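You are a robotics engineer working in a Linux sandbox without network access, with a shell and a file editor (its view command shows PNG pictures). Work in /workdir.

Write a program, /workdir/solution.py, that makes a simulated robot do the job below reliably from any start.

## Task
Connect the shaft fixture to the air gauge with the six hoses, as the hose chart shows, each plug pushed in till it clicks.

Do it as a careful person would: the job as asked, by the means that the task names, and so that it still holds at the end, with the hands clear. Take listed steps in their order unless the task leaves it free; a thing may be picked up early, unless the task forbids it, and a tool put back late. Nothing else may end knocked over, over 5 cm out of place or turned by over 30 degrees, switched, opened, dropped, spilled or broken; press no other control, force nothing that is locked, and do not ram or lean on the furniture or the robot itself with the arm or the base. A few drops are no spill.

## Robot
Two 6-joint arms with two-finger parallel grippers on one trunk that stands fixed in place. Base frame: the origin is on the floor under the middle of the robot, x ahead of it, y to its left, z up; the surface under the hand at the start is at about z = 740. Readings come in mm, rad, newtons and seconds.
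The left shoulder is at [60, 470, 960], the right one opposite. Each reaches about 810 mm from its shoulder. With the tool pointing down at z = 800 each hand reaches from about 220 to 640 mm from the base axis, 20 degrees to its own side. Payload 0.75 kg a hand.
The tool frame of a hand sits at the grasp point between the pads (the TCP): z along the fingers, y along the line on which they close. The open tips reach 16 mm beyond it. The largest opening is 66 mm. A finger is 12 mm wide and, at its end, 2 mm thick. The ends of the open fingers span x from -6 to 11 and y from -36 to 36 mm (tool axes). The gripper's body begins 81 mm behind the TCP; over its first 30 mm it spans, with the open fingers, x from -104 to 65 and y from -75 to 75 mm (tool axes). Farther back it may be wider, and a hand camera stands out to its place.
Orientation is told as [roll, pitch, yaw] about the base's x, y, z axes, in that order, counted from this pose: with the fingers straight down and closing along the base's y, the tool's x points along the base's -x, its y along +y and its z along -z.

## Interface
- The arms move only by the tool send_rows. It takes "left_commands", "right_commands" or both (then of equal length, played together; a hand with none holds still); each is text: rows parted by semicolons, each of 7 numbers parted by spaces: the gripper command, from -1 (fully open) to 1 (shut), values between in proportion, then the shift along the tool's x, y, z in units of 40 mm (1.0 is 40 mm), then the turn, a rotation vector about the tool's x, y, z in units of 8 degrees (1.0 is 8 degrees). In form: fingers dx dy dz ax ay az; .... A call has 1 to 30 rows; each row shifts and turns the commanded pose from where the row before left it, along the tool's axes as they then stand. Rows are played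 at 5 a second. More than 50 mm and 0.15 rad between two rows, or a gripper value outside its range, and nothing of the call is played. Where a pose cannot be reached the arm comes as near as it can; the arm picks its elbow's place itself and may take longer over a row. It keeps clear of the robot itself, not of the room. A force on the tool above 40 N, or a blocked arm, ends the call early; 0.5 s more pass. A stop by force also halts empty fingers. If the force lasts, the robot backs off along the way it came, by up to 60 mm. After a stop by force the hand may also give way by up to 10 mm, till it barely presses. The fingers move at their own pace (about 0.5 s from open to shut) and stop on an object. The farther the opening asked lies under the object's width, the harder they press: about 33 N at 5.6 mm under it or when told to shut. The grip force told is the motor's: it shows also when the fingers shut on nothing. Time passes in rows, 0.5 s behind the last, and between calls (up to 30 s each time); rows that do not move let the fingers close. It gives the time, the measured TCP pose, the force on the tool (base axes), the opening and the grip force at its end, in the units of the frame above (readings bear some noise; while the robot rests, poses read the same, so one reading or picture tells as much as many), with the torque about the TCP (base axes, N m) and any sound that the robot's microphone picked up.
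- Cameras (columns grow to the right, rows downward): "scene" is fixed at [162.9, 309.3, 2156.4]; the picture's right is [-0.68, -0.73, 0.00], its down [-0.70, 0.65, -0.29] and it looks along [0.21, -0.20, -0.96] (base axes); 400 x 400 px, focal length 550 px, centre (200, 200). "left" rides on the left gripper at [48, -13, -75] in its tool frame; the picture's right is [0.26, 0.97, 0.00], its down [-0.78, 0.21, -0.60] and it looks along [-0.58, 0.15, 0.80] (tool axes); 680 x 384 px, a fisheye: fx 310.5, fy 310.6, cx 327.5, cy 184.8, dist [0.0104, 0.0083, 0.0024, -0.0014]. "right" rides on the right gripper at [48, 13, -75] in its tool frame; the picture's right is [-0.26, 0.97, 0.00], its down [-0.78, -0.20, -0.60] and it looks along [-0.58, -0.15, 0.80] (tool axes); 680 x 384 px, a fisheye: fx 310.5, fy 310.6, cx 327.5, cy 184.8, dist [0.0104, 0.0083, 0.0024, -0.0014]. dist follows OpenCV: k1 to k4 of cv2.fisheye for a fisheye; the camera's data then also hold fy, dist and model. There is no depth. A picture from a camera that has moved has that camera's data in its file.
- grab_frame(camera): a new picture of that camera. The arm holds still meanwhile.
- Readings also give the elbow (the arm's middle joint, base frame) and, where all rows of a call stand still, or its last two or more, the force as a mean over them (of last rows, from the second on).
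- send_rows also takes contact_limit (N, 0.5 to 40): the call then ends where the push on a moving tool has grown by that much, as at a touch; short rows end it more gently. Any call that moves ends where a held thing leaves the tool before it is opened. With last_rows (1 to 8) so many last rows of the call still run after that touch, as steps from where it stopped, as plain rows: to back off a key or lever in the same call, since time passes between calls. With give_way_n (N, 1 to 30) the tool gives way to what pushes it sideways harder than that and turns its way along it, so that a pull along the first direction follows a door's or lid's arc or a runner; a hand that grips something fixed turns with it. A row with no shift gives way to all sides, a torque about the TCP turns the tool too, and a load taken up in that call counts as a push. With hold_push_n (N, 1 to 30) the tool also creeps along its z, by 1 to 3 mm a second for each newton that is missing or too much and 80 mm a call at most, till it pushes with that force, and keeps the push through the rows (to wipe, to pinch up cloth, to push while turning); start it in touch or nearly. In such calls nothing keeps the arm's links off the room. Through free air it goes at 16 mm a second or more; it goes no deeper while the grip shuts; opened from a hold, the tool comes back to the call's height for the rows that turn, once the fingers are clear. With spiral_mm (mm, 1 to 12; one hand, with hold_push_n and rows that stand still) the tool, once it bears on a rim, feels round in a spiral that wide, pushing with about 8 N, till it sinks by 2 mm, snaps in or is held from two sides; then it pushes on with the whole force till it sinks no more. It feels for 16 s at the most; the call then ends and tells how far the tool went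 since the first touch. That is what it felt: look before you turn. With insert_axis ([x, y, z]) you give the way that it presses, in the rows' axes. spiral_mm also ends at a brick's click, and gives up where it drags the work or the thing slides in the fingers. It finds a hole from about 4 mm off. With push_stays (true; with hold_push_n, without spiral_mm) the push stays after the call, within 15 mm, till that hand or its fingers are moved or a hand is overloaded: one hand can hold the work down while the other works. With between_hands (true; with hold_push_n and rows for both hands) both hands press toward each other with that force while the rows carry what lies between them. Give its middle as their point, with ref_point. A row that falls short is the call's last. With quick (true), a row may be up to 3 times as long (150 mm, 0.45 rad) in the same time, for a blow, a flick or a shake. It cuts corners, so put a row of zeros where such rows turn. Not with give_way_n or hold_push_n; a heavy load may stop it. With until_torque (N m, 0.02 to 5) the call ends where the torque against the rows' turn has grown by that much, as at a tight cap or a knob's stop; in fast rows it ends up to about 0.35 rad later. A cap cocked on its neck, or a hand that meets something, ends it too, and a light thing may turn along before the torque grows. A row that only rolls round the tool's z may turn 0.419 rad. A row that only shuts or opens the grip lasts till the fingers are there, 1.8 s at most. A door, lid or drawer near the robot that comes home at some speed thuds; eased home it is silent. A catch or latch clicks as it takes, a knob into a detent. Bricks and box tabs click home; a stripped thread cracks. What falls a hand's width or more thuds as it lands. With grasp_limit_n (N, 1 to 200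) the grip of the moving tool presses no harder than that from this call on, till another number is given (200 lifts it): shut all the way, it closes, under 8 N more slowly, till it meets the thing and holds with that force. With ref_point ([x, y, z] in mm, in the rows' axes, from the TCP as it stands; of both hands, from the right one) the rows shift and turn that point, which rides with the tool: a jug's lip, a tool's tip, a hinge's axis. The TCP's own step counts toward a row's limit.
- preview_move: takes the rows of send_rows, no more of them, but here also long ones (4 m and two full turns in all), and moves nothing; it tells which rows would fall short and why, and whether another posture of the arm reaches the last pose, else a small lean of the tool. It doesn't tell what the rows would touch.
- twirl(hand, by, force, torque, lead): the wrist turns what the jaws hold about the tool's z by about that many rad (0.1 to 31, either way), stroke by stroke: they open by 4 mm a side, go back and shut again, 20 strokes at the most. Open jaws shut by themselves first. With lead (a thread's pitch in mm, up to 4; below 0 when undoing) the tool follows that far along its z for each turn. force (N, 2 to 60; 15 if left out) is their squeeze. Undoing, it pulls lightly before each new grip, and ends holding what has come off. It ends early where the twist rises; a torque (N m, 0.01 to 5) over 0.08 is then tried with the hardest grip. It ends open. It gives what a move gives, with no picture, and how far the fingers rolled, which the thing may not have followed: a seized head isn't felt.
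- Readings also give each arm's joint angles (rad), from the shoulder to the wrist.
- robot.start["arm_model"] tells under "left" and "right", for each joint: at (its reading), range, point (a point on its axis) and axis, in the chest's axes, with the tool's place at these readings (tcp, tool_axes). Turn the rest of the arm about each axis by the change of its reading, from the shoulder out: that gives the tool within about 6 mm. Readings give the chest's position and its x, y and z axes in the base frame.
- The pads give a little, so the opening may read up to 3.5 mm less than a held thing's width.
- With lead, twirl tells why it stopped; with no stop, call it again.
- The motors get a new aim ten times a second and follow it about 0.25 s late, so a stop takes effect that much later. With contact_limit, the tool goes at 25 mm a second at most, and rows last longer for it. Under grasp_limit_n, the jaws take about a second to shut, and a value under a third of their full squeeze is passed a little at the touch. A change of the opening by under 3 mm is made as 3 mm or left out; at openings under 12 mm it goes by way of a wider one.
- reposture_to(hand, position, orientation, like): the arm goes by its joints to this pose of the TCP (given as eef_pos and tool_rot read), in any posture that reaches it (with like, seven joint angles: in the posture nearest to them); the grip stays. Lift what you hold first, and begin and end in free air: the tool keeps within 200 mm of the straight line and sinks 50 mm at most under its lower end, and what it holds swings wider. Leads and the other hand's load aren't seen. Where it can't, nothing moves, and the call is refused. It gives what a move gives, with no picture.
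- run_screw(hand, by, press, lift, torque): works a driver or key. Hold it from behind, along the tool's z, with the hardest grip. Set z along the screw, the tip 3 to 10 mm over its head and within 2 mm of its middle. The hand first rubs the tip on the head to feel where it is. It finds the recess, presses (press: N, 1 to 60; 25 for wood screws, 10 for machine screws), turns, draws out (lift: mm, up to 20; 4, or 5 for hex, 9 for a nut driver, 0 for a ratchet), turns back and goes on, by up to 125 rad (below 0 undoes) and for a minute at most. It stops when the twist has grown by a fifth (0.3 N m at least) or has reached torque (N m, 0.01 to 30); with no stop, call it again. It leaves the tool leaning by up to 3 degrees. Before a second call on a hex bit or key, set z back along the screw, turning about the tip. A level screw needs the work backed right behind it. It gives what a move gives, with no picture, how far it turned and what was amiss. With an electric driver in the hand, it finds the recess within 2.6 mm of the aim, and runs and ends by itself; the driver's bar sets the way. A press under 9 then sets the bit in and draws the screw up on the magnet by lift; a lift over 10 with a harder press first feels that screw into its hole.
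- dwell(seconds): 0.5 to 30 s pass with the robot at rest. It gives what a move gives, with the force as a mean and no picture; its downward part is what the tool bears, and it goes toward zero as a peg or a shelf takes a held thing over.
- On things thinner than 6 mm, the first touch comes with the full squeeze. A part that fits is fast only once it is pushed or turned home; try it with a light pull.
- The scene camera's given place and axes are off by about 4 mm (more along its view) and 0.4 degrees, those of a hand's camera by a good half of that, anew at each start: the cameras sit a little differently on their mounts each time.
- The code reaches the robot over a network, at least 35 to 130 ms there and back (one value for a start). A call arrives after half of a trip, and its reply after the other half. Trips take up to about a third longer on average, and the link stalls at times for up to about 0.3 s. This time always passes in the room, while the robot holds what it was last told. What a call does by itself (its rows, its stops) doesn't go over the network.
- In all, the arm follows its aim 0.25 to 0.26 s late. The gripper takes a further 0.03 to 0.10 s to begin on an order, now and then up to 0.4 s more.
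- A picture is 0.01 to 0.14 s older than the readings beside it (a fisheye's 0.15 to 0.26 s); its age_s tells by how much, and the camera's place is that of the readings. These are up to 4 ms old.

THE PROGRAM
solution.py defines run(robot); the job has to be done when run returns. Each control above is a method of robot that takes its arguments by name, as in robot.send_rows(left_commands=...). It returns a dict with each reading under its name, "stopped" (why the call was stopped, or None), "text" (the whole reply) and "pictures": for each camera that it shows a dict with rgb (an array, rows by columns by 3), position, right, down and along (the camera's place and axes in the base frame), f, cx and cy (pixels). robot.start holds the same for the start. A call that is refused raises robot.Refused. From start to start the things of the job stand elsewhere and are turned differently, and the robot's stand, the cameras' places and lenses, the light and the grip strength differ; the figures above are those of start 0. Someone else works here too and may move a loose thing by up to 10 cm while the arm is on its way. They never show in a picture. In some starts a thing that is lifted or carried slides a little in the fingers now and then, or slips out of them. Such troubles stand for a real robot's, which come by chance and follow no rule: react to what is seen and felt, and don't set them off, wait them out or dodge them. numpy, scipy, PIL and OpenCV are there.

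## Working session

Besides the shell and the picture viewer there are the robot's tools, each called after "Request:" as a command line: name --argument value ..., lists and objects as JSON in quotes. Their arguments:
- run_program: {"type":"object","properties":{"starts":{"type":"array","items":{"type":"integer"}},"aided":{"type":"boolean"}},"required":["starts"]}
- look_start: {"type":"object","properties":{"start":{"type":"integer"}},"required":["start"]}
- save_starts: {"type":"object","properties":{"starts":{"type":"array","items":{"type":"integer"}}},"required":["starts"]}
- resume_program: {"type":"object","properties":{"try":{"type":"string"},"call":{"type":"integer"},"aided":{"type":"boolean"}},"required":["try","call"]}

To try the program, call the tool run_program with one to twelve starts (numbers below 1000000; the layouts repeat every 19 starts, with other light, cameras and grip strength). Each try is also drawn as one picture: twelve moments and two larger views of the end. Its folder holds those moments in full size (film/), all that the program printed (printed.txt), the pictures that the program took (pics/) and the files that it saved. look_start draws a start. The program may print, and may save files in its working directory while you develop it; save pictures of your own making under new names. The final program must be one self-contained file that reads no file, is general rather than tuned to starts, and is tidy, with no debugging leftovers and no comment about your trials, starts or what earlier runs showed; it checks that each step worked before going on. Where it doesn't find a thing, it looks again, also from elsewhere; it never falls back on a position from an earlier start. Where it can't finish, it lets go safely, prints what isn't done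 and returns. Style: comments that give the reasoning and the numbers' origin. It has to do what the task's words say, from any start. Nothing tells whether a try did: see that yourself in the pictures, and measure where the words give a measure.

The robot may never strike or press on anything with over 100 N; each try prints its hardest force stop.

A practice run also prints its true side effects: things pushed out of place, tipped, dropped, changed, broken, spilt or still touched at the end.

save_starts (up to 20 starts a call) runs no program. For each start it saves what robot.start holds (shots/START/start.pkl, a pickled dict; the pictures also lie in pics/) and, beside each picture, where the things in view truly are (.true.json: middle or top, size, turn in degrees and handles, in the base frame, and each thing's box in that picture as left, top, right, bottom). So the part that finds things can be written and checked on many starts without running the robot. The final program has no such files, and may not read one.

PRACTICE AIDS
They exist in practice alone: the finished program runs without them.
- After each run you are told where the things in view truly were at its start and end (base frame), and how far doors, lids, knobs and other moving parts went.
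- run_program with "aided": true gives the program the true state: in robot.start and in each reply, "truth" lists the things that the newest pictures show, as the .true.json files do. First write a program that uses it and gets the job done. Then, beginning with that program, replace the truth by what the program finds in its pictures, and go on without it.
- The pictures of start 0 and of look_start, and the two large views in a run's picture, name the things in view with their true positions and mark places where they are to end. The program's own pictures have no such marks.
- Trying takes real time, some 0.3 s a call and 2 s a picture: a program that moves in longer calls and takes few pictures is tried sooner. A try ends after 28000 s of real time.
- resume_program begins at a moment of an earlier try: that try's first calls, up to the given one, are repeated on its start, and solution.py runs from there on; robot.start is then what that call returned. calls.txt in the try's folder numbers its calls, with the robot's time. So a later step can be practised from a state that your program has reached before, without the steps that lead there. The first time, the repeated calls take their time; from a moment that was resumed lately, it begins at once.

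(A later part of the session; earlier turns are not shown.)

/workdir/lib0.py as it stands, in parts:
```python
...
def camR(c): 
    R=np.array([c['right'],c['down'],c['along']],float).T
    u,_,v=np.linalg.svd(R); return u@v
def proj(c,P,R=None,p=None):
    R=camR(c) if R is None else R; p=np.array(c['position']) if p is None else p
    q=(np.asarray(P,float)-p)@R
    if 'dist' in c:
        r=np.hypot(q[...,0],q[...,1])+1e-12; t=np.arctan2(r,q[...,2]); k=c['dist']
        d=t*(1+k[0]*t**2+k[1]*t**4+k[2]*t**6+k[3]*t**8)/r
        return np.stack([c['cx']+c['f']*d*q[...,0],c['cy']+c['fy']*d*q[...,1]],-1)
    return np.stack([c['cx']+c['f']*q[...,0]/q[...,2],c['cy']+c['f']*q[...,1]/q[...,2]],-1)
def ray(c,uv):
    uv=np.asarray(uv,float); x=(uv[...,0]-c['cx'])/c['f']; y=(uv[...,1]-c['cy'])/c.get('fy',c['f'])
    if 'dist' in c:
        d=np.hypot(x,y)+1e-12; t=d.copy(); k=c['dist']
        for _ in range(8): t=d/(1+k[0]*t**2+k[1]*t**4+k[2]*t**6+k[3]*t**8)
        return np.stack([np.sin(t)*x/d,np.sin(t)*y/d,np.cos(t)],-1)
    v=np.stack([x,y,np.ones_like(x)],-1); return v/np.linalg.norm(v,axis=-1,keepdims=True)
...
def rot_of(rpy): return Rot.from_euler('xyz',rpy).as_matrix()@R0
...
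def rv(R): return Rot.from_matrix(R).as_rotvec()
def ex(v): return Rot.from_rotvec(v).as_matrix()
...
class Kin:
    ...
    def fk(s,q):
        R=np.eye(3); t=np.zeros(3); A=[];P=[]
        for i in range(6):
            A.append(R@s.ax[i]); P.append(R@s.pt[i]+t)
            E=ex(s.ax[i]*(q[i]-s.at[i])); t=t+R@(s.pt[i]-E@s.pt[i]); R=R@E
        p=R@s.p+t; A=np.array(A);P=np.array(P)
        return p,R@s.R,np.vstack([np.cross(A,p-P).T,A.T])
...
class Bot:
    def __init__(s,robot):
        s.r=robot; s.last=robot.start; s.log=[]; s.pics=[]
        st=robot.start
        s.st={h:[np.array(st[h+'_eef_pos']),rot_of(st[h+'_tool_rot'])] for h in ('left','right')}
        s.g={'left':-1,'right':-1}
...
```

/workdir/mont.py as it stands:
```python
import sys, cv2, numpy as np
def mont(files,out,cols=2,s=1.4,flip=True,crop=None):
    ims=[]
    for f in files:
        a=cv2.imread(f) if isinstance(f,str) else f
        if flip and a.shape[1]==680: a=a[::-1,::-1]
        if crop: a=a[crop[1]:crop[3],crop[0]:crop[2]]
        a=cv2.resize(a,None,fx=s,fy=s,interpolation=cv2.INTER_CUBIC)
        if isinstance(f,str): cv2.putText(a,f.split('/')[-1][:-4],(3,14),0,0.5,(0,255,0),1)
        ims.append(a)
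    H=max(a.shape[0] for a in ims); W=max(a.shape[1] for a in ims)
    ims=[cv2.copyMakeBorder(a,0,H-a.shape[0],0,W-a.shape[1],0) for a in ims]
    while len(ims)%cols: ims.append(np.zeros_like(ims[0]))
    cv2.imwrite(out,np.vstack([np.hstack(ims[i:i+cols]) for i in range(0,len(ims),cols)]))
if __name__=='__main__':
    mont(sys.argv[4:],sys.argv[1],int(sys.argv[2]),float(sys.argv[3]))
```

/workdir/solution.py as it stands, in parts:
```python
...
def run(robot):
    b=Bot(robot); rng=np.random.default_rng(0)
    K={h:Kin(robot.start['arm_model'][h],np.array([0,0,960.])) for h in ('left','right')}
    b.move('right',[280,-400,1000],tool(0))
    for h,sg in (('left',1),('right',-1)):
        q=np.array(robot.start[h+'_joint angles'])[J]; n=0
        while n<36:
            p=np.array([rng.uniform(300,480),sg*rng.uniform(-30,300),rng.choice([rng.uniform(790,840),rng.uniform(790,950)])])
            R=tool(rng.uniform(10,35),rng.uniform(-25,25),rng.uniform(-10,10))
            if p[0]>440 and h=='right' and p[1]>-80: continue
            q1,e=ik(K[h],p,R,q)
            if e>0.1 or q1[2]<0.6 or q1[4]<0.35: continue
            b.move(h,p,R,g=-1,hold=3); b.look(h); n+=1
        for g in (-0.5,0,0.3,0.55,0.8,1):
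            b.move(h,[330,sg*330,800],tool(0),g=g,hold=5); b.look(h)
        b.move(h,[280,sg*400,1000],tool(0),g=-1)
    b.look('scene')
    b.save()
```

Request:
run_program --starts '[0,11]' --aided true

```text
start 0: the program ran to its end; ended at 208 s after 172 calls; force stops 0; side effects: none; picture: runs/003_start0/film.png
truly, at the start (base frame, mm): red air hose middle [270.0, 98.0, 743.0]; red hose plug middle [402.0, 96.0, 747.0], turned 176.0 degrees; red hose plug middle [389.0, 42.0, 747.0], turned 162.0 degrees; blue air hose middle [292.0, -97.0, 747.0]; blue hose plug middle [425.0, -127.0, 747.0], turned -23.0 degrees; blue hose plug middle [393.0, -174.0, 747.0], turned 98.0 degrees; yellow air hose middle [427.0, 235.0, 743.0]; yellow hose plug middle [551.0, 281.0, 747.0], turned -171.0 degrees; yellow hose plug middle [559.0, 225.0, 747.0], turned -172.0 degrees; green air hose middle [428.0, -361.0, 743.0]; green hose plug middle [557.0, -391.0, 747.0], turned 159.0 degrees; green hose plug middle [533.0, -442.0, 747.0], turned 145.0 degrees; black air hose middle [338.0, -85.0, 744.0]; black hose plug middle [446.0, -9.0, 747.0], turned 123.0 degrees; black hose plug middle [469.0, -61.0, 747.0], turned 134.0 degrees; white air hose middle [331.0, -269.0, 743.0]
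truly, at the end (base frame, mm): red air hose middle [270.0, 98.0, 743.0]; red hose plug middle [402.0, 96.0, 747.0], turned 176.0 degrees; red hose plug middle [389.0, 42.0, 747.0], turned 162.0 degrees; blue air hose middle [292.0, -97.0, 747.0]; blue hose plug middle [425.0, -127.0, 747.0], turned -23.0 degrees; blue hose plug middle [393.0, -174.0, 747.0], turned 98.0 degrees; yellow air hose middle [427.0, 235.0, 743.0]; yellow hose plug middle [551.0, 281.0, 747.0], turned -171.0 degrees; yellow hose plug middle [559.0, 225.0, 747.0], turned -172.0 degrees; green air hose middle [428.0, -361.0, 743.0]; green hose plug middle [557.0, -391.0, 747.0], turned 159.0 degrees; green hose plug middle [533.0, -442.0, 747.0], turned 145.0 degrees; black air hose middle [338.0, -85.0, 744.0]; black hose plug middle [446.0, -9.0, 747.0], turned 123.0 degrees; black hose plug middle [469.0, -61.0, 747.0], turned 134.0 degrees; white air hose middle [331.0, -269.0, 743.0]
 0.16] F [-2.1, -7.8, 1.4] w 66.1 None 
MOVE right [ 408.7 -140.   831.6] [  6.5 -33.2  -6.6] t 165.5 err [-2.1  2.1 -5. ] [-0.73  0.44  0.43] F [3.8, 5.4, -2.8] w 66.1 None 
MOVE right [390.2 -30.5 804.8] [ -1.4 -13.6 -24. ] t 167.7 err [ 1.9 -1.3  0.7] [-0.42  0.05  0.29] F [-4.8, -8.9, 0.5] w 66.1 None 
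MOVE right [ 437.2 -172.7  904.8] [  8.1 -34.7   9.2] t 170.3 err [ 0.   3.3 -5.4] [-0.17  0.61  0.04] F [3.5, 5.1, -1.7] w 66.1 None 
MOVE right [346.7 -20.3 800. ] [  6.1 -22.7 -17.6] t 173.0 err [ 0.1 -1.   0.5] [-0.27 -0.16  0.51] F [-2.3, -7.8, 1.7] w 66.1 None 
MOVE right [ 402.3 -267.   855.1] [  3.2 -17.6 -14.4] t 176.0 err [-1.5  1.9 -2.5] [ 0.08  0.56 -0.01] F [4.2, 4.0, -2.3] w 66.1 None 
MOVE right [ 347.6 -254.6  897.7] [ -7.3 -25.5  22.9] t 178.5 err [ 1.7  0.3 -1. ] [ 0.12  0.21 -0.56] F [4.8, 4.3, -1.6] w 66.1 None 
MOVE right [327.  -10.2 875.5] [ -9.8 -13.9  17.8] t 181.5 err [ 1.2 -2.8 -0.5] [-0.44 -0.3   0.23] F [-4.5, -8.7, 0.1] w 66.1 None 
MOVE right [ 367.4 -126.2  800.8] [ -1.7 -17.   21.9] t 183.8 err [-2.4  2.6 -6.5] [-0.5   0.25 -0.13] F [4.7, 5.7, -3.7] w 66.1 None 
MOVE right [ 369.5 -171.7  823.2] [  4.8 -12.1   3.1] t 185.6 err [-0.8  3.2 -4.6] [-0.13  0.15  0.9 ] F [4.3, 5.5, -3.6] w 66.1 None 
MOVE right [ 443.2 -164.2  803.4] [  9.4 -32.8  -6.5] t 187.7 err [-2.2  0.8  1.3] [0.08 0.11 0.37] F [-4.6, -3.7, 3.6] w 66.1 None 
MOVE right [ 382.7 -219.2  814.3] [ -4.9 -17.9  21. ] t 189.9 err [-1.2  3.1 -5. ] [-0.    0.3   0.23] F [3.8, 4.4, -4.4] w 66.1 None 
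MOVE right [ 301.1 -208.   895.1] [  3.7 -24.6 -20.8] t 192.3 err [-0.6 -0.3 -5.2] [-0.47  0.09  0.06] F [1.4, 1.7, -3.1] w 66.1 None 
MOVE right [ 330. -330.  800.] [0. 0. 0.] t 195.2 err [-2.6  3.3 -0.6] [ 0.57 -0.23 -0.11] F [-4.4, -2.1, 2.4] w 50.1 None 
MOVE right [ 330. -330.  800.] [0. 0. 0.] t 197.2 err [-1.8  2.9 -0.1] [0.4  0.   0.52] F [-3.8, -3.3, 1.2] w 33.0 None 
MOVE right [ 330. -330.  800.] [0. 0. 0.] t 199.2 err [-1.9  3.2  0. ] [0.52 0.12 0.29] F [-2.6, -1.7, 1.4] w 23.0 None 
MOVE right [ 330. -330.  800.] [0. 0. 0.] t 201.3 err [-1.8  2.9  0. ] [0.4  0.12 0.4 ] F [-3.2, -1.9, 1.9] w 15.1 None 
MOVE right [ 330. -330.  800.] [0. 0. 0.] t 203.3 err [-2.   3.3  0. ] [0.52 0.17 0.11] F [-4.4, -0.6, 0.7] w 5.9 None 
MOVE right [ 330. -330.  800.] [0. 0. 0.] t 205.1 err [-1.9  3.   0. ] [0.4  0.12 0.17] F [-3.0, -1.1, 1.4] w 0.0 None 
MOVE right [ 280. -400. 1000.] [0. 0. 0.] t 207.7 err [-2.   2.1 -5.5] [0.46 0.52 0.4 ] F [-0.6, 0.9, -3.9] w 65.8 None

start 11: the program ran to its end; ended at 208 s after 172 calls; force stops 0; side effects: none; picture: runs/003_start11/film.png
truly, at the start (base frame, mm): red air hose middle [291.0, 28.0, 743.0]; red hose plug middle [389.0, 117.0, 747.0], turned -141.0 degrees; red hose plug middle [417.0, 68.0, 747.0], turned -155.0 degrees; blue air hose middle [295.0, -216.0, 743.0]; blue hose plug middle [393.0, -127.0, 747.0], turned 31.0 degrees; blue hose plug middle [421.0, -176.0, 747.0], turned -151.0 degrees; yellow air hose middle [309.0, 228.0, 743.0]; yellow hose plug middle [441.0, 223.0, 747.0], turned 167.0 degrees; yellow hose plug middle [428.0, 169.0, 747.0], turned 166.0 degrees; green air hose middle [417.0, -529.0, 743.0]; green hose plug middle [515.0, -440.0, 747.0], turned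 -142.0 degrees; green hose plug middle [543.0, -489.0, 747.0], turned -157.0 degrees; black air hose middle [358.0, -117.0, 743.0]; black hose plug middle [476.0, -57.0, 747.0], turned -158.0 degrees; black hose plug middle [490.0, -112.0, 747.0], turned -170.0 degrees; white air hose middle [332.0, -312.0, 743.0]
truly, at the end (base frame, mm): red air hose middle [291.0, 28.0, 743.0]; red hose plug middle [389.0, 117.0, 747.0], turned -141.0 degrees; red hose plug middle [417.0, 68.0, 747.0], turned -155.0 degrees; blue air hose middle [295.0, -216.0, 743.0]; blue hose plug middle [393.0, -127.0, 747.0], turned 31.0 degrees; blue hose plug middle [421.0, -176.0, 747.0], turned -151.0 degrees; yellow air hose middle [309.0, 228.0, 743.0]; yellow hose plug middle [441.0, 223.0, 747.0], turned 167.0 degrees; yellow hose plug middle [428.0, 169.0, 747.0], turned 166.0 degrees; green air hose middle [417.0, -529.0, 743.0]; green hose plug middle [515.0, -440.0, 747.0], turned -142.0 degrees; green hose plug middle [543.0, -489.0, 747.0], turned -157.0 degrees; black air hose middle [358.0, -117.0, 743.0]; black hose plug middle [476.0, -57.0, 747.0], turned -158.0 degrees; black hose plug middle [490.0, -112.0, 747.0], turned -170.0 degrees; white air hose middle [332.0, -312.0, 743.0]
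F [-3.3, -7.4, 1.1] w 66.0 None 
MOVE right [ 408.7 -140.   831.6] [  6.5 -33.2  -6.6] t 165.7 err [-0.4  1.8 -5.3] [-0.51  0.24  0.64] F [4.5, 6.4, -3.1] w 66.0 None 
MOVE right [390.2 -30.5 804.8] [ -1.4 -13.6 -24. ] t 167.9 err [ 1.4 -1.4  0.4] [-0.54 -0.08  0.22] F [-3.9, -5.4, 1.3] w 66.0 None 
MOVE right [ 437.2 -172.7  904.8] [  8.1 -34.7   9.2] t 170.6 err [ 0.1  2.9 -4.6] [-0.71  0.35 -0.01] F [5.0, 6.0, -2.3] w 66.0 None 
MOVE right [346.7 -20.3 800. ] [  6.1 -22.7 -17.6] t 173.2 err [ 0.6 -2.4 -0.4] [-0.69 -0.45  0.49] F [-3.1, -8.4, 2.6] w 66.0 None 
MOVE right [ 402.3 -267.   855.1] [  3.2 -17.6 -14.4] t 176.2 err [ 0.5  4.  -3.2] [-0.24 -0.01 -0.01] F [5.0, 5.1, -2.0] w 66.0 None 
MOVE right [ 347.6 -254.6  897.7] [ -7.3 -25.5  22.9] t 178.7 err [ 2.2  1.4 -1.3] [-0.02  0.15 -0.35] F [4.5, 5.1, -1.0] w 66.0 None 
MOVE right [327.  -10.2 875.5] [ -9.8 -13.9  17.8] t 181.7 err [-0.3 -2.5 -0.9] [-0.48 -0.01  0.13] F [-3.7, -10.0, 1.0] w 66.0 None 
MOVE right [ 367.4 -126.2  800.8] [ -1.7 -17.   21.9] t 183.9 err [ 0.2  1.1 -6.6] [-0.84  0.36  0.07] F [4.6, 6.8, -3.6] w 66.0 None 
MOVE right [ 369.5 -171.7  823.2] [  4.8 -12.1   3.1] t 185.8 err [-0.4  2.2 -5. ] [-0.63 -0.05  0.91] F [4.9, 5.2, -3.4] w 66.0 None 
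MOVE right [ 443.2 -164.2  803.4] [  9.4 -32.8  -6.5] t 187.8 err [-3.   0.2  0.9] [-0.14  0.25  0.5 ] F [-3.7, -4.5, 2.9] w 66.0 None 
MOVE right [ 382.7 -219.2  814.3] [ -4.9 -17.9  21. ] t 190.0 err [ 0.3  3.7 -3.9] [0.1  0.34 0.26] F [4.4, 4.7, -4.1] w 66.0 None 
MOVE right [ 301.1 -208.   895.1] [  3.7 -24.6 -20.8] t 192.5 err [ 2.   1.1 -2.7] [-0.42 -0.24  0.25] F [4.9, 4.5, -1.0] w 66.0 None 
MOVE right [ 330. -330.  800.] [0. 0. 0.] t 195.4 err [-1.3  2.4  0.6] [ 0.29 -0.11  0.  ] F [-4.4, -2.7, 1.7] w 50.0 None 
MOVE right [ 330. -330.  800.] [0. 0. 0.] t 197.6 err [-1.2  2.9  0.7] [ 0.4  -0.11  0.11] F [-4.5, -2.3, 2.0] w 33.0 None 
MOVE right [ 330. -330.  800.] [0. 0. 0.] t 199.6 err [-1.4  3.2  0.6] [0.46 0.   0.17] F [-3.4, -0.5, 2.2] w 23.1 None 
MOVE right [ 330. -330.  800.] [0. 0. 0.] t 201.4 err [-1.1  2.6  0.5] [ 0.29 -0.11  0.52] F [-2.3, -1.8, 0.6] w 15.0 None 
MOVE right [ 330. -330.  800.] [0. 0. 0.] t 203.4 err [-1.3  3.   0.5] [0.4  0.   0.63] F [-3.7, -0.7, 1.5] w 6.1 None 
MOVE right [ 330. -330.  800.] [0. 0. 0.] t 205.3 err [-1.7  3.1  0.6] [0.52 0.   0.4 ] F [-3.8, -1.5, 0.4] w 0.0 None 
MOVE right [ 280. -400. 1000.] [0. 0. 0.] t 207.9 err [-2.4  1.2 -4.9] [0.11 0.69 0.29] F [-1.1, 0.6, -3.2] w 65.6 None
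```

```bash
cd /workdir; python3 -c "
from lib0 import *
from mont import mont
D=pickle.load(open('runs/003_start11/log.pkl','rb'))
P=D['pics']; print(len(P))
mont([p['rgb'][:,:,::-1].copy() for p in [P[i] for i in (0,5,9,36,39,41,44,50,60,78,81,83)]],'v/a.png',3,0.95)
"
```

```text
85
```

View /workdir/v/a.png

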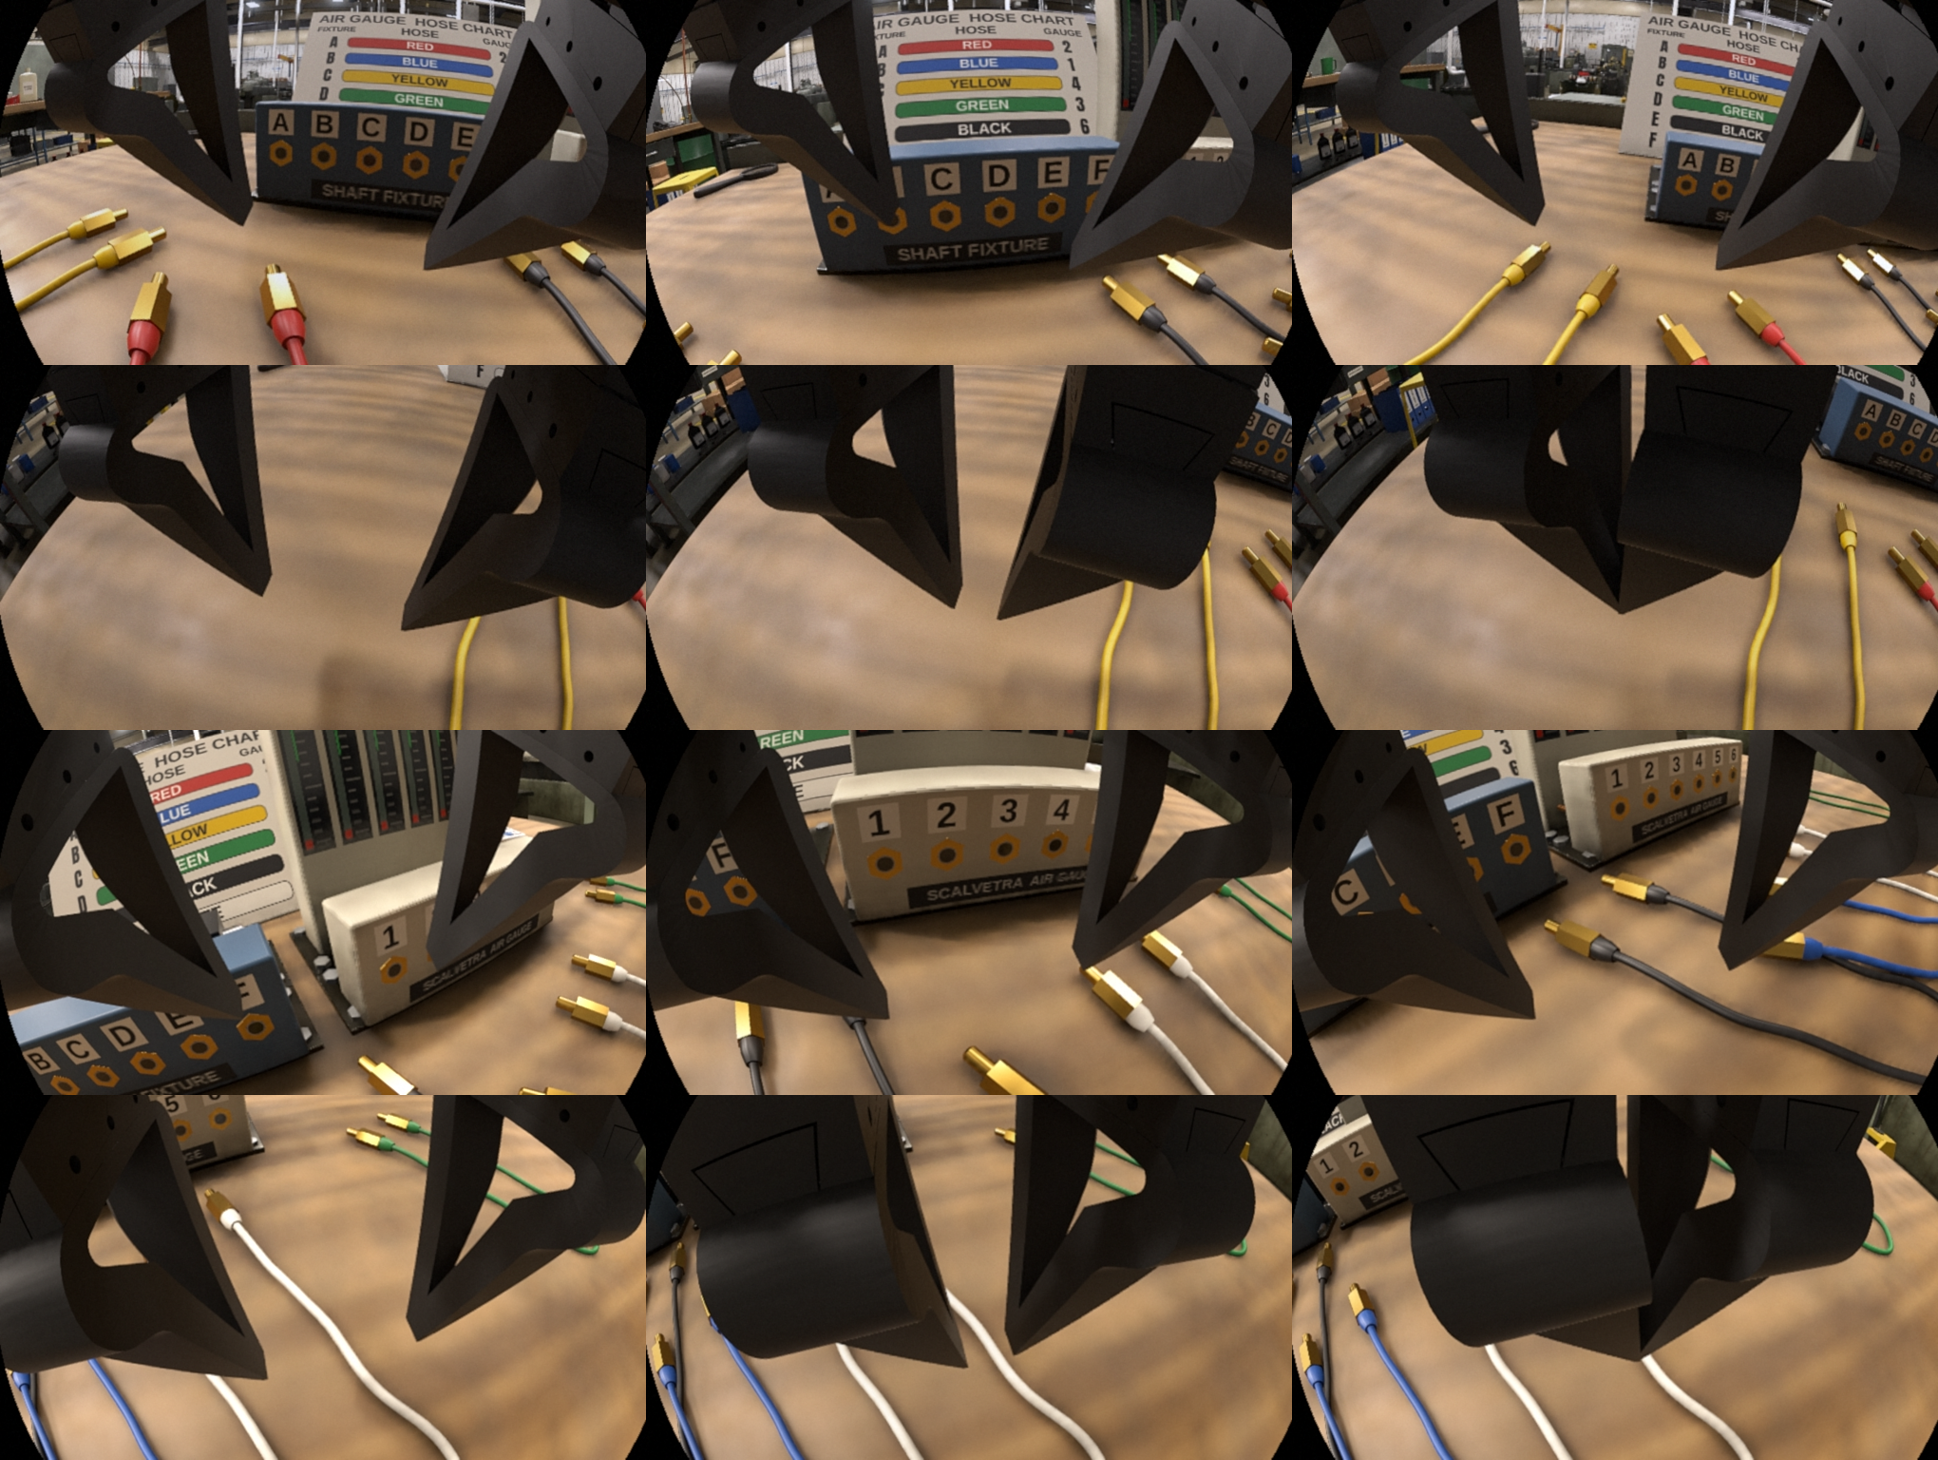

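```bash
cd /workdir; cat > ba.py <<'EOF'
import sys
from lib0 import *
from scipy.sparse import lil_matrix
from scipy.sparse.csgraph import connected_components
import scipy.sparse as sp
np.set_printoptions(precision=2,suppress=True,linewidth=200)
run=sys.argv[1]
D=pickle.load(open(f'runs/{run}/log.pkl','rb'))
P=[p for p in D['pics'] if p['cam']!='scene' and p['read'][p['cam']+'_width']>60]
masks={}
for h in ('left','right'):
    a=np.array([p['rgb'].max(2) for p in P if p['cam']==h]); m=(np.percentile(a,85,axis=0)>75).astype(np.uint8)
    masks[h]=cv2.erode(m,np.ones((9,9)))
sift=cv2.SIFT_create(1500,contrastThreshold=0.015)
F=[]
for p in P:
    g=cv2.cvtColor(p['rgb'],cv2.COLOR_RGB2GRAY); g=(255*(g/255.)**0.7).astype(np.uint8)
    k,d=sift.detectAndCompute(g,masks[p['cam']]); uv=np.array([x.pt for x in k])-0.25+0.5
    d=np.sqrt(d/d.sum(1,keepdims=True)); F.append((uv,d.astype(np.float32),ray(p,uv)))
off=np.cumsum([0]+[len(f[0]) for f in F])
Rs=[camR(p) for p in P]; ps=[np.array(p['position']) for p in P]
E=[]
for i in range(len(P)):
  for j in range(i):
    if np.linalg.norm(ps[i]-ps[j])>260: continue
    S=F[i][1]@F[j][1].T; a=S.argmax(1); b=S.argmax(0); s=np.sort(S,1)[:,-2:]
    ok=(b[a]==np.arange(len(a)))&(np.sqrt(np.maximum(2-2*s[:,1],0))<0.8*np.sqrt(2-2*s[:,0]))
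    ii=np.where(ok)[0]; jj=a[ii]
    r1=F[i][2][ii]; r2=F[j][2][jj]; g=(r1[:,2]>0.3)&(r2[:,2]>0.3)
    t=ps[i]-ps[j]; n=np.cross(r1@Rs[i].T,t); n/=np.linalg.norm(n,axis=1)[:,None]; g&=np.abs((n*(r2@Rs[j].T)).sum(1))<0.2
    ii,jj,r1,r2=ii[g],jj[g],r1[g],r2[g]
    if len(ii)<18: continue
    Em,m=cv2.findEssentialMat(r1[:,:2]/r1[:,2:],r2[:,:2]/r2[:,2:],np.eye(3),cv2.RANSAC,0.999,1.0/310)
    if m is None or m.sum()<16: continue
    m=m.ravel()>0; E+=list(zip(off[i]+ii[m],off[j]+jj[m]))
E=np.array(E); n,lab=connected_components(sp.coo_matrix((np.ones(len(E)),E.T),shape=(off[-1],off[-1])),directed=False)
img=np.repeat(np.arange(len(P)),np.diff(off)); UV=np.vstack([f[0] for f in F]); RY=np.vstack([f[2] for f in F])
cnt=np.bincount(lab); obs=[];X=[]
Rs=np.array(Rs); ps=np.array(ps)
for l in np.where(cnt>=3)[0]:
    k=np.where(lab==l)[0]
    if len(set(img[k]))<len(k): continue
    d=np.einsum('nij,nj->ni',Rs[img[k]],RY[k]); A=np.eye(3)-d[:,:,None]*d[:,None,:]
    x=np.linalg.solve(A.sum(0)+1e-9*np.eye(3),np.einsum('nij,nj->i',A,ps[img[k]]))
    if ((x-ps[img[k]])*d).sum(1).min()<50 or np.linalg.norm(x-ps[img[k]].mean(0))>900: x=ps[img[k]].mean(0)+d.mean(0)*900
    obs+=[(img[q],len(X),*UV[q]) for q in k]; X.append(x)
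obs=np.array(obs); X=np.array(X); print(len(X),len(obs),np.bincount(obs[:,0].astype(int)))
ci=obs[:,0].astype(int); pi=obs[:,1].astype(int); uv=obs[:,2:]
N=len(P); c0=P[0]
# truth boxes as weak anchors
an=[(i,*t['centre'],(t['box'][0]+t['box'][2])/2,(t['box'][1]+t['box'][3])/2,max(t['box'][2]-t['box'][0],t['box'][3]-t['box'][1])) for i,p in enumerate(P) for t in p['truth'] if 'plug' in t['name'] and 'box' in t]
an=np.array(an); an=an[an[:,6]<70]; ai=an[:,0].astype(int)
def pr(q): return proj(c0,q,np.eye(3),np.zeros(3))
def jac(R,p,X):
    q=np.einsum('nji,nj->ni',R,X-p); u=pr(q); Jq=np.stack([(pr(q+1e-3*e)-u)/1e-3 for e in np.eye(3)],-1)
    JX=np.einsum('nak,njk->naj',Jq,R); d=X-p
    return u,np.concatenate([np.cross(JX,d[:,None,:]),-JX],-1),JX
R=Rs.copy(); p=ps.copy()
for it in range(60):
    sc=max(0.5,15*0.8**it)
    u,Jc,JX=jac(R[ci],p[ci],X[pi]); r=uv-u; w=1/(1+(r**2).sum(1)/sc**2)/0.4**2
    H=np.zeros((N,6,N,6)); g=np.zeros((N,6))
    U=np.zeros((N,6,6)); np.add.at(U,ci,w[:,None,None]*np.einsum('nai,naj->nij',Jc,Jc)); np.add.at(g,ci,w[:,None]*np.einsum('nai,na->ni',Jc,r))
    V=np.zeros((len(X),3,3)); np.add.at(V,pi,w[:,None,None]*np.einsum('nai,naj->nij',JX,JX)); gx=np.zeros((len(X),3)); np.add.at(gx,pi,w[:,None]*np.einsum('nai,na->ni',JX,r))
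    V+=np.eye(3)*(1e-4+1e-4*np.trace(V,axis1=1,axis2=2)[:,None,None]*(it<40)); Vi=np.linalg.inv(V)
    W=np.zeros((N,len(X),6,3)); W[ci,pi]=w[:,None,None]*np.einsum('nai,naj->nij',Jc,JX)
    ua,Ja,_=jac(R[ai],p[ai],an[:,1:4]); ra=an[:,4:6]-ua; wa=1/(1+(ra**2).sum(1)/(2*sc)**2)/1.5**2
    np.add.at(U,ai,wa[:,None,None]*np.einsum('nai,naj->nij',Ja,Ja)); np.add.at(g,ai,wa[:,None]*np.einsum('nai,na->ni',Ja,ra))
    pw=np.r_[[1/0.1**2]*3,[1/20.**2]*3]
    for i in range(N): H[i,:,i,:]=U[i]+np.diag(pw); g[i]-=pw*np.r_[rv(R[i]@Rs[i].T),p[i]-ps[i]]
    Wm=W.transpose(0,2,1,3).reshape(6*N,-1); WV=np.einsum('npij,pjk->nipk',W,Vi).reshape(6*N,-1)
    dc=np.linalg.solve(H.reshape(6*N,6*N)-WV@Wm.T,g.ravel()-WV@gx.ravel()); dx=np.einsum('pij,pj->pi',Vi,gx-(Wm.T@dc).reshape(-1,3))
    dc=dc.reshape(N,6); R=ex(dc[:,:3])@R; p=p+dc[:,3:]; X=X+np.clip(dx,-200,200)
e=np.linalg.norm(r,axis=1); print('med',np.median(e),(e<1.5).mean(),'anchor',np.median(np.linalg.norm(ra,axis=1)),np.median(ra,0))
good=np.bincount(ci[e<1.5],minlength=N)
pickle.dump((P,R,p,good),open(f'v/ba_{run}.pkl','wb'))
for i in range(N):
    h=P[i]['cam']; rd=P[i]['read']; Rt=rot_of(rd[h+'_tool_rot']); dR=R[i]@Rs[i].T; tcp=rd[h+'_eef_pos']
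    if i%3==0: print(i,h[0],good[i],np.array(rd[h+'_joint angles'])[J],'rot',np.degrees(rv(dR)),'tool',np.degrees(Rt.T@rv(dR)),'tcp',p[i]+dR@(tcp-ps[i])-tcp)
EOF
time python3 ba.py 003_start11
```

```text
2748 16908 [272 137 305 366 348 316 260 346 241 360 299 272 224 193 274 294 314 291 337 259 312 180 322 277 310 172 163 297 315 319 303 219 283 257 310 309 257 134 230 118 137 200 167 352 106 223 126 152 119
 273 241 211 177 160 121 281 253 230 195 302 186 117 237 200 116 168 256 149 172 145 145 196]Traceback (most recent call last):
  File "/workdir/ba.py", line 52, in <module>
    an=np.array(an); an=an[an[:,6]<70]; ai=an[:,0].astype(int)
                           ~~^^^^^
IndexError: too many indices for array: array is 1-dimensional, but 2 were indexed

real	1m0.343s
user	1m50.083s
sys	0m0.645s
```

```bash
cd /workdir; python3 -c "
from lib0 import *
D=pickle.load(open('runs/003_start11/log.pkl','rb'))
print(D['pics'][0]['truth'][:3]); print(D['pics'][0].keys())
"; ls runs/003_start11/pics | head -12
```

```text
[{'name': 'red air hose', 'centre': [291.0, 28.0, 743.0], 'corners': [[229.0, -30.0, 742.0], [397.0, 56.0, 747.0], [369.0, 105.0, 747.0], [207.0, 11.0, 742.0]], 'top_z': 747.0}, {'name': 'red hose plug', 'centre': [389.0, 117.0, 747.0], 'size': [14.0, 16.0, 50.0], 'yaw': -141.0, 'tilt': 90, 'foot_top_z': [740.0, 754.0]}, {'name': 'red hose plug', 'centre': [417.0, 68.0, 747.0], 'size': [14.0, 16.0, 50.0], 'yaw': -155.0, 'tilt': 90, 'foot_top_z': [740.0, 754.0]}]
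dict_keys(['cam', 'position', 'right', 'down', 'along', 'f', 'cx', 'cy', 'fy', 'dist', 'model', 'age_s', 'rgb', 'truth', 'read', 'cmd'])
000_left.json
000_left.png
000_right.json
000_right.png
000_scene.json
000_scene.png
004_left.json
004_left.png
006_left.json
006_left.png
009_left.json
009_left.png
```

```bash
cd /workdir; python3 - <<'EOF'
s=open('ba.py').read()
import re
a=s.index('# truth boxes'); b=s.index('def pr(q)'); s=s[:a]+s[b:]
a=s.index('    ua,Ja,_'); b=s.index('    pw=np.r_'); s=s[:a]+s[b:]
s=s.replace(",'anchor',np.median(np.linalg.norm(ra,axis=1)),np.median(ra,0))",")")
s=s.replace("pickle.dump((P,R,p,good)","pickle.dump((P,R,p,good,X,ci,pi,uv,e)").replace("; print(len(X),len(obs),np.bincount(obs[:,0].astype(int)))","")
open('ba.py','w').write(s)
EOF
time python3 ba.py 003_start11;  python3 ba.py 003_start0 | head -1
```

```text
med 0.26337789319869476 0.8678140525195174
0 l 246 [ 1.04  0.78  1.4  -0.72  0.91  1.55] rot [ 0.53 -2.55  1.85] tool [-1.35 -2.43 -1.58] tcp [-22.47 -21.45  42.85]
3 l 345 [ 0.92  0.56  1.31 -0.35  1.21  1.01] rot [ 0.63 -3.43  3.  ] tool [-1.67 -2.99 -3.08] tcp [-32.64 -40.96 -32.32]
6 l 223 [ 1.13  0.32  1.96 -0.69  0.51  1.49] rot [-0.09 -3.08  1.46] tool [-1.03 -3.21 -0.57] tcp [ 34.3  -57.97   2.38]
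9 l 332 [ 0.94  0.35  2.   -0.74  0.62  1.51] rot [ 0.24 -2.25  1.26] tool [-0.82 -2.25 -1.  ] tcp [ -6.31 -92.89  13.31]
12 l 197 [ 0.92  0.53  1.82 -0.59  0.51  0.98] rot [ 0.17 -2.81  1.4 ] tool [-1.82 -2.41 -0.89] tcp [-16.26 -76.33  33.67]
15 l 263 [ 1.18  0.53  1.74 -0.74  0.75  1.78] rot [-0.03 -2.59  1.53] tool [-0.51 -2.7  -1.22] tcp [ 28.22 -32.38  21.72]
18 l 299 [ 1.21  0.37  1.75 -0.59  1.01  1.94] rot [-0.21 -2.88  1.97] tool [ 0.35 -2.79 -2.08] tcp [ 35.14 -38.56 -15.26]
21 l 164 [ 0.92  0.93  0.98 -0.3   1.18  0.92] rot [ 0.49 -3.51  2.94] tool [-1.62 -3.01 -3.1 ] tcp [-46.82 -13.44  27.47]
24 l 281 [ 0.95  0.22  1.71 -0.24  1.18  1.02] rot [ 0.05 -3.63  2.83] tool [-0.72 -3.36 -3.06] tcp [ 13.72 -80.12 -58.04]
27 l 270 [ 0.9   0.55  1.78 -0.7   0.59  1.41] rot [ 0.31 -2.49  1.3 ] tool [-0.95 -2.49 -0.93] tcp [-28.26 -69.78  32.18]
30 l 277 [ 1.06  0.16  2.32 -0.98  0.72  2.09] rot [ 0.06 -1.13  0.96] tool [-0.35 -1.13 -0.89] tcp [  23.54 -127.43    9.57]
33 l 225 [ 0.76  0.45  2.04 -1.09  0.57  1.99] rot [ 0.45 -0.97  0.92] tool [-0.61 -1.09 -0.64] tcp [ -47.86 -122.41   35.31]
36 r 207 [ 0.99  0.44  1.96 -0.96  0.43  1.69] rot [0.85 1.28 1.32] tool [-1.52  1.26 -0.41] tcp [19.97 72.15 23.89]
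39 r 90 [ 0.91  0.21  2.29 -0.77  0.38  1.64] rot [-0.13  1.13  1.07] tool [-0.23  1.26 -0.89] tcp [ 51.61 117.37  17.54]
42 r 132 [ 1.25  0.58  1.55 -0.67  1.08  1.9 ] rot [ 0.66 -0.13  1.58] tool [-1.43  0.1  -0.94] tcp [49.13 10.18  4.93]
45 r 192 [ 0.95  0.84  0.9  -0.14  1.2   1.26] rot [-0.99  2.13  1.71] tool [ 1.21  2.04 -1.69] tcp [-33.36  -5.51 -25.46]
48 r 94 [ 0.63 -0.01  2.23 -0.61  0.54  0.97] rot [1.21 1.37 1.58] tool [-2.02  1.16 -0.68] tcp [ 13.49 174.31 -29.06]
51 r 157 [ 0.97  0.47  1.81 -0.69  0.65  1.78] rot [0.45 0.87 1.25] tool [-0.69  1.14 -0.86] tcp [ 7.47 60.26 14.34]
54 r 101 [ 0.99  0.86  1.12 -0.29  1.1   1.48] rot [-0.83  0.91  1.33] tool [ 0.71  0.57 -1.57] tcp [-18.47   3.61  23.21]
57 r 187 [ 0.82  0.38  1.89 -0.45  0.58  1.07] rot [0.08 1.59 1.31] tool [-0.72  1.62 -1.06] tcp [ -1.26 100.71   4.78]
60 r 138 [ 0.93  0.46  1.89 -0.88  0.56  1.71] rot [0.92 0.8  1.32] tool [-1.43  0.95 -0.56] tcp [ 3.14 78.03 20.48]
63 r 154 [ 1.14  0.73  1.41 -0.5   0.91  1.71] rot [-0.17  0.8   1.21] tool [-0.11  0.83 -1.19] tcp [24.5  -2.26 27.05]
66 r 218 [ 1.15  0.68  1.19 -0.31  1.26  0.96] rot [-0.74  0.74  1.54] tool [ 0.09  0.63 -1.75] tcp [ 34.81   6.18 -21.25]
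69 r 104 [ 0.81  0.5   1.92 -0.99  0.4   1.74] rot [0.96 0.94 1.33] tool [-1.43  1.13 -0.48] tcp [-13.67  97.29  33.  ]
med 0.28771781366154064 0.8204949944382648
real	1m11.681s
user	2m10.057s
sys	0m0.764s
```

```bash
cd /workdir; cat > ba2.py <<'EOF'
import sys
from lib0 import *
np.set_printoptions(precision=1,suppress=True,linewidth=200)
for run in sys.argv[1:]:
    P,R,p,good,X,ci,pi,uv,e=pickle.load(open(f'v/ba_{run}.pkl','rb'))
    D=pickle.load(open(f'runs/{run}/log.pkl','rb'))
    K={h:Kin(D['start']['arm_model'][h],np.array([0,0,960.])) for h in ('left','right')}
    Rs=np.array([camR(c) for c in P]); ps=np.array([c['position'] for c in P]); H=np.array([c['cam']=='right' for c in P])*1
    Q=np.array([np.array(c['read'][c['cam']+'_joint angles'])[J] for c in P]); Jm=np.array([K[c['cam']].fk(q)[2] for c,q in zip(P,Q)])
    T=np.array([c['read'][c['cam']+'_eef_pos'] for c in P]); Rt=np.array([rot_of(c['read'][c['cam']+'_tool_rot']) for c in P])
    def err(x):
        G=ex(x[:3]); Rn=G@R; pn=np.exp(x[6])*(p-p.mean(0))@G.T+p.mean(0)+x[3:6]
        dR=Rn@Rs.transpose(0,2,1); return rv(dR), pn+np.einsum('nij,nj->ni',dR,T-ps)-T
    def f(x):
        w,t=err(x); dq=x[7:19].reshape(2,6)[H]; m=x[19:].reshape(2,6)[H]
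        d=np.einsum('nij,nj->ni',Jm,dq)
        t=t-d[:,:3]-np.einsum('nij,nj->ni',Rt,m[:,:3]); w=w-d[:,3:]-np.einsum('nij,nj->ni',Rt,m[:,3:])
        return np.r_[t.ravel(),np.degrees(w).ravel()*3,x[7:19]/0.05,(x[19:].reshape(2,6)/[10,10,10,.05,.05,.05]).ravel()]
    s=least_squares(f,np.zeros(31),loss='soft_l1'); N=len(P); r=s.fun
    print('scale',np.exp(s.x[6]),'dq',np.degrees(s.x[7:19]),'tool',s.x[19:].reshape(2,6)*[1,1,1,57.3,57.3,57.3])
    print('rms t',r[:3*N].reshape(N,3).std(0).round(2),'rms w',(r[3*N:6*N].reshape(N,3)/3).std(0).round(2).tolist())
    w,t=err(s.x)
    for i in range(0,N,4): print(i,H[i],T[i],np.degrees(w[i]),t[i],'res',r[3*i:3*i+3],r[3*N+3*i:3*N+3*i+3]/3)
    x=s.x; G=ex(x[:3]); tr=lambda Y:np.exp(x[6])*(Y-p.mean(0))@G.T+p.mean(0)+x[3:6]
    pickle.dump((P,G@R,tr(p),tr(X),ci,pi,uv,e),open(f'v/ba2_{run}.pkl','wb'))
EOF
python3 ba2.py 003_start11 003_start0
```

```text
scale 2.3753595022806984 dq [ 2.   0.4 -0.  -3.6 -2.2 -1.2 -1.   0.3  0.1  1.2  1.5  2.9] tool [[ 1.6  0.1 -3.2 -0.  -0.1  1.2]
 [-7.5 -0.2  0.5  0.1 -0.1  3. ]]
rms t [0.4 0.3 0.3] rms w [0.07, 0.06, 0.07]
0 0 [415.9  62.3 793.8] [ 1.4 -2.4 -7.2] [ -8.6 -19.3   2.5] res [ 0.3 -0.1 -0.3] [ 0.1 -0.1  0.2]
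4 0 [468.5  84.4 847.1] [ 1.6 -3.5 -6.6] [ -6.8 -16.1   3.3] res [-0.1 -0.4  0.2] [-0.  0. -0.]
8 0 [368.    5.3 823.2] [ 0.7 -3.3 -6.2] [ -6.3 -15.2   2.4] res [ 0.  -0.2 -0. ] [-0.  -0.1  0.1]
12 0 [397.  118.1 798.9] [ 1.  -2.6 -7.6] [ -9.3 -16.6   2.2] res [ 0.  -0.1 -0.3] [ 0.1 -0.   0. ]
16 0 [375.3 237.  941.3] [ 1.6 -2.7 -6.8] [  0.5 -13.5   5.4] res [-0.4  0.2  1. ] [-0.1  0.1 -0.1]
20 0 [332.3 256.1 894.7] [ 1.2 -1.6 -7.5] [ -1.4 -17.7   3.6] res [-0.7  0.1  0.5] [-0. -0. -0.]
24 0 [334.4 157.6 941.1] [ 0.8 -3.4 -6.2] [  0.8 -10.7   2.8] res [0.5 0.1 0.1] [-0.1  0.1 -0.1]
28 0 [443.9   2.8 819.8] [ 1.6 -3.2 -6.1] [ -8.1 -17.3   4.1] res [ 0.1 -0.2  0.1] [ 0.  -0.1  0.2]
32 0 [341.8  93.6 877.9] [ 0.7 -4.  -6.4] [ -4.3 -11.    1.8] res [ 0.4 -0.4 -0.3] [-0.1  0.  -0.1]
36 1 [ 378.3 -113.   819.7] [ 2.   1.4 -7.7] [ 12.1 -11.6  -0.2] res [ 0.1 -0.1  0. ] [ 0. -0. -0.]
40 1 [ 317.4 -202.6  819. ] [ 1.2 -0.1 -7.8] [  8.2 -12.    0.7] res [-0.5 -0.1  0.2] [0.  0.  0.1]
44 1 [ 447.7 -162.7  806.3] [ 0.2  1.1 -7.7] [ 5.3 -9.7 -2.8] res [-0.6 -0.4 -0. ] [-0.1 -0.   0. ]
48 1 [ 403.9 -291.4  911.9] [ 2.4  1.5 -7.4] [ 5.7 -9.1 -1.2] res [ 0.3  0.4 -0.1] [-0. -0.  0.]
52 1 [ 419.1 -145.4  869.1] [ 0.9  0.5 -7.6] [  6.1 -11.8  -1.7] res [-0.5 -0.1 -0. ] [-0.1  0.   0. ]
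56 1 [ 364.9 -159.2  842.4] [ 1.4  0.8 -7.7] [  8.8 -11.1  -1. ] res [ 0.1 -0.3 -0.1] [-0. -0.  0.]
60 1 [ 408.3 -138.2  826.3] [ 2.   0.9 -7.7] [ 10.  -13.4  -0.2] res [-0.  -0.2  0.1] [-0. -0. -0.]
64 1 [ 402.8 -263.   851.9] [ 1.   1.5 -7.8] [  3.7 -10.6  -1.9] res [-1.   0.6  0.2] [-0.1  0.   0. ]
68 1 [ 369.1 -169.5  818.2] [ 0.3  2.3 -7.7] [ 6.4 -8.4 -2.6] res [-0.3  0.2  0.2] [0.1 0.1 0. ]
scale 1.6278445653125957 dq [ 1.3  0.2 -0.1 -1.  -1.7  0.5 -1.2  0.3 -0.3  1.1  2.9  1.3] tool [[ 0.2  0.2 -4.1 -0.2 -0.1 -0.5]
 [-3.3  0.7 -1.1  0.1 -0.   1.3]]
rms t [0.4 0.4 0.5] rms w [0.05, 0.08, 0.1]
0 0 [416.   63.3 794.4] [-1.2 -1.  -1.8] [ -8.5 -14.4   3.4] res [-0.3 -0.1  0.1] [ 0.  -0.   0.1]
4 0 [467.8  84.4 845.7] [-1.  -1.6 -1.3] [ -6.1 -12.9   5.4] res [-0.3 -0.1  0.4] [-0.  -0.   0.1]
8 0 [368.    6.5 822. ] [-1.1 -1.4 -1.1] [ -6.4 -12.5   3.4] res [ 0.5 -0.2 -0.2] [-0.   0.   0.2]
12 0 [397.5 118.6 799.2] [-1.3 -1.  -1.8] [ -7.3 -13.    4.1] res [-0.2 -0.2 -0.3] [ 0.  -0.1  0. ]
16 0 [374.6 238.9 940.6] [-1.  -1.3 -1.7] [ -1.7 -11.1   6.4] res [-0.4  0.7  1.8] [-0.1  0.3 -0.2]
20 0 [332.9 257.6 896. ] [-1.2 -0.7 -2.2] [ -3.7 -12.6   4.4] res [-0.6  0.6  1.4] [ 0.   0.2 -0.2]
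24 0 [335.4 157.3 941.4] [-0.9 -1.7 -1.1] [-1.5 -9.9  4.2] res [0.3 0.5 0.1] [-0.1  0.1 -0.1]
28 0 [443.7   3.8 819.2] [-1.1 -1.6 -1.4] [ -7.9 -14.1   3.8] res [ 0.  -0.3 -0.2] [ 0.  -0.1  0.2]
32 0 [340.9  91.8 878.3] [-1.  -1.5 -1. ] [-3.5 -9.7  4.5] res [ 0.6 -0.3 -0.3] [-0.1  0.   0. ]
36 1 [ 377.7 -113.5  820.9] [-0.6  0.5 -5.8] [ 11.2 -15.    0.8] res [-0.2 -0.4  0. ] [-0. -0.  0.]
40 1 [ 316.8 -201.8  820.4] [-1.1  0.  -5.6] [  6.8 -13.5   2.4] res [-0.3  0.1  0.2] [0.1 0.  0.1]
44 1 [ 444.2 -161.8  805.4] [-1.1  2.1 -4.9] [  1.1 -12.    0.1] res [-0.4 -0.1  0.4] [0.1 0.  0. ]
48 1 [ 403.8 -292.1  911.7] [-0.2  1.9 -5.4] [  2.6 -12.6  -1.3] res [ 0.8  0.4 -0.3] [-0.   0.   0.1]
52 1 [ 416.3 -145.4  869.3] [-1.   1.4 -5.3] [  2.8 -13.6   0.4] res [-0.2 -0.   0.1] [-0.  0. -0.]
56 1 [ 363.3 -159.8  842.2] [-1.   0.9 -5.6] [  6.3 -13.8   0.4] res [-0.1  0.   0. ] [0. 0. 0.]
60 1 [ 406.6 -137.9  826.6] [-0.6  0.5 -5.8] [  8.7 -16.    0.8] res [ 0.  -0.2 -0. ] [ 0. -0. -0.]
64 1 [ 400.8 -265.1  852.6] [-0.8  2.2 -5.1] [  0.6 -11.8  -0.6] res [0.2 0.7 0.1] [-0.  0.  0.]
68 1 [ 368.7 -168.5  818.6] [-1.3  2.5 -4.7] [  2.4 -10.7  -1.1] res [ 0.1  0.2 -0.1] [ 0.  -0.   0.1]
```

```bash
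cd /workdir; cat > face0.py <<'EOF'
from lib0 import *
np.set_printoptions(precision=2,suppress=True,linewidth=200)
P,R,p,X,ci,pi,uv,e=pickle.load(open('v/ba2_003_start11.pkl','rb'))
n=np.bincount(pi[e<1],minlength=len(X)); Y=X[n>=4]
def plane(Y,th=0.7):
    best=None; rng=np.random.default_rng(0)
    for _ in range(3000):
        a=Y[rng.choice(len(Y),3,replace=False)]; nn=np.cross(a[1]-a[0],a[2]-a[0]); nn/=np.linalg.norm(nn)+1e-9; i=np.abs((Y-a[0])@nn)<th
        if best is None or i.sum()>best.sum(): best=i
    c=Y[best].mean(0); nn=np.linalg.svd(Y[best]-c)[2][2]; return c,nn,best.sum(),((Y[best]-c)@nn).std()
out=[];st=[]
for name,lo,hi in (('fix',[500,-120,745],[600,120,840]),('gau',[480,-400,745],[590,-130,840])):
    Z=Y[(Y>lo).all(1)&(Y<hi).all(1)]; c,nn,k,sd=plane(Z); nn*=np.sign(nn[0]); print(name,len(Z),c,nn,k,sd)
    u=np.cross(nn,[0,0,1]); u/=np.linalg.norm(u); v=np.cross(u,nn)
    s=6; gu,gv=np.meshgrid(np.arange(-140,140,1/s),np.arange(55,-65,-1/s)); G=c+gu[...,None]*u+gv[...,None]*v
    L=[]
    for i,cam in enumerate(P):
        d=p[i]-c; 
        if np.linalg.norm(d)>260 or -d@nn/np.linalg.norm(d)<0.6: continue
        q=proj(cam,G,R[i],p[i]).astype(np.float32)
        a=np.array([x['rgb'].max(2) for x in P if x['cam']==cam['cam']]); m=cv2.erode((np.percentile(a,90,axis=0)>75).astype(np.uint8),np.ones((9,9)))
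        im=cv2.remap(cam['rgb'],q[...,0]-.5,q[...,1]-.5,cv2.INTER_CUBIC).astype(np.float32); im[cv2.remap(m,q[...,0],q[...,1],0)==0]=np.nan; L.append(im)
    print(len(L)); im=np.nan_to_num(np.nanmedian(np.array(L),0)); im=255*(im/200).clip(0,1)**0.7; out.append(im[:,:,::-1]); st.append((c,u,v,nn))
Z=Y[(Y[:,2]<770)&(Y[:,0]<520)&(Y[:,2]>700)]; print('table',len(Z),plane(Z))
cv2.imwrite('v/a.png',np.vstack(out)); pickle.dump(st,open('v/face11.pkl','wb'))
EOF
python3 face0.py 2>&1 | grep -v -i warn
```

```text
fix 126 [534.48  16.14 774.76] [ 1.    0.01 -0.  ] 126 9.671817410066243
22
gau 89 [ 530.11 -237.27  789.27] [ 1.   -0.01 -0.01] 66 0.35800511247966177
15
table 133 (array([440.1 , -91.7 , 747.99]), array([-0.,  0.,  1.]), np.int64(29), np.float64(0.404879485374119))
```

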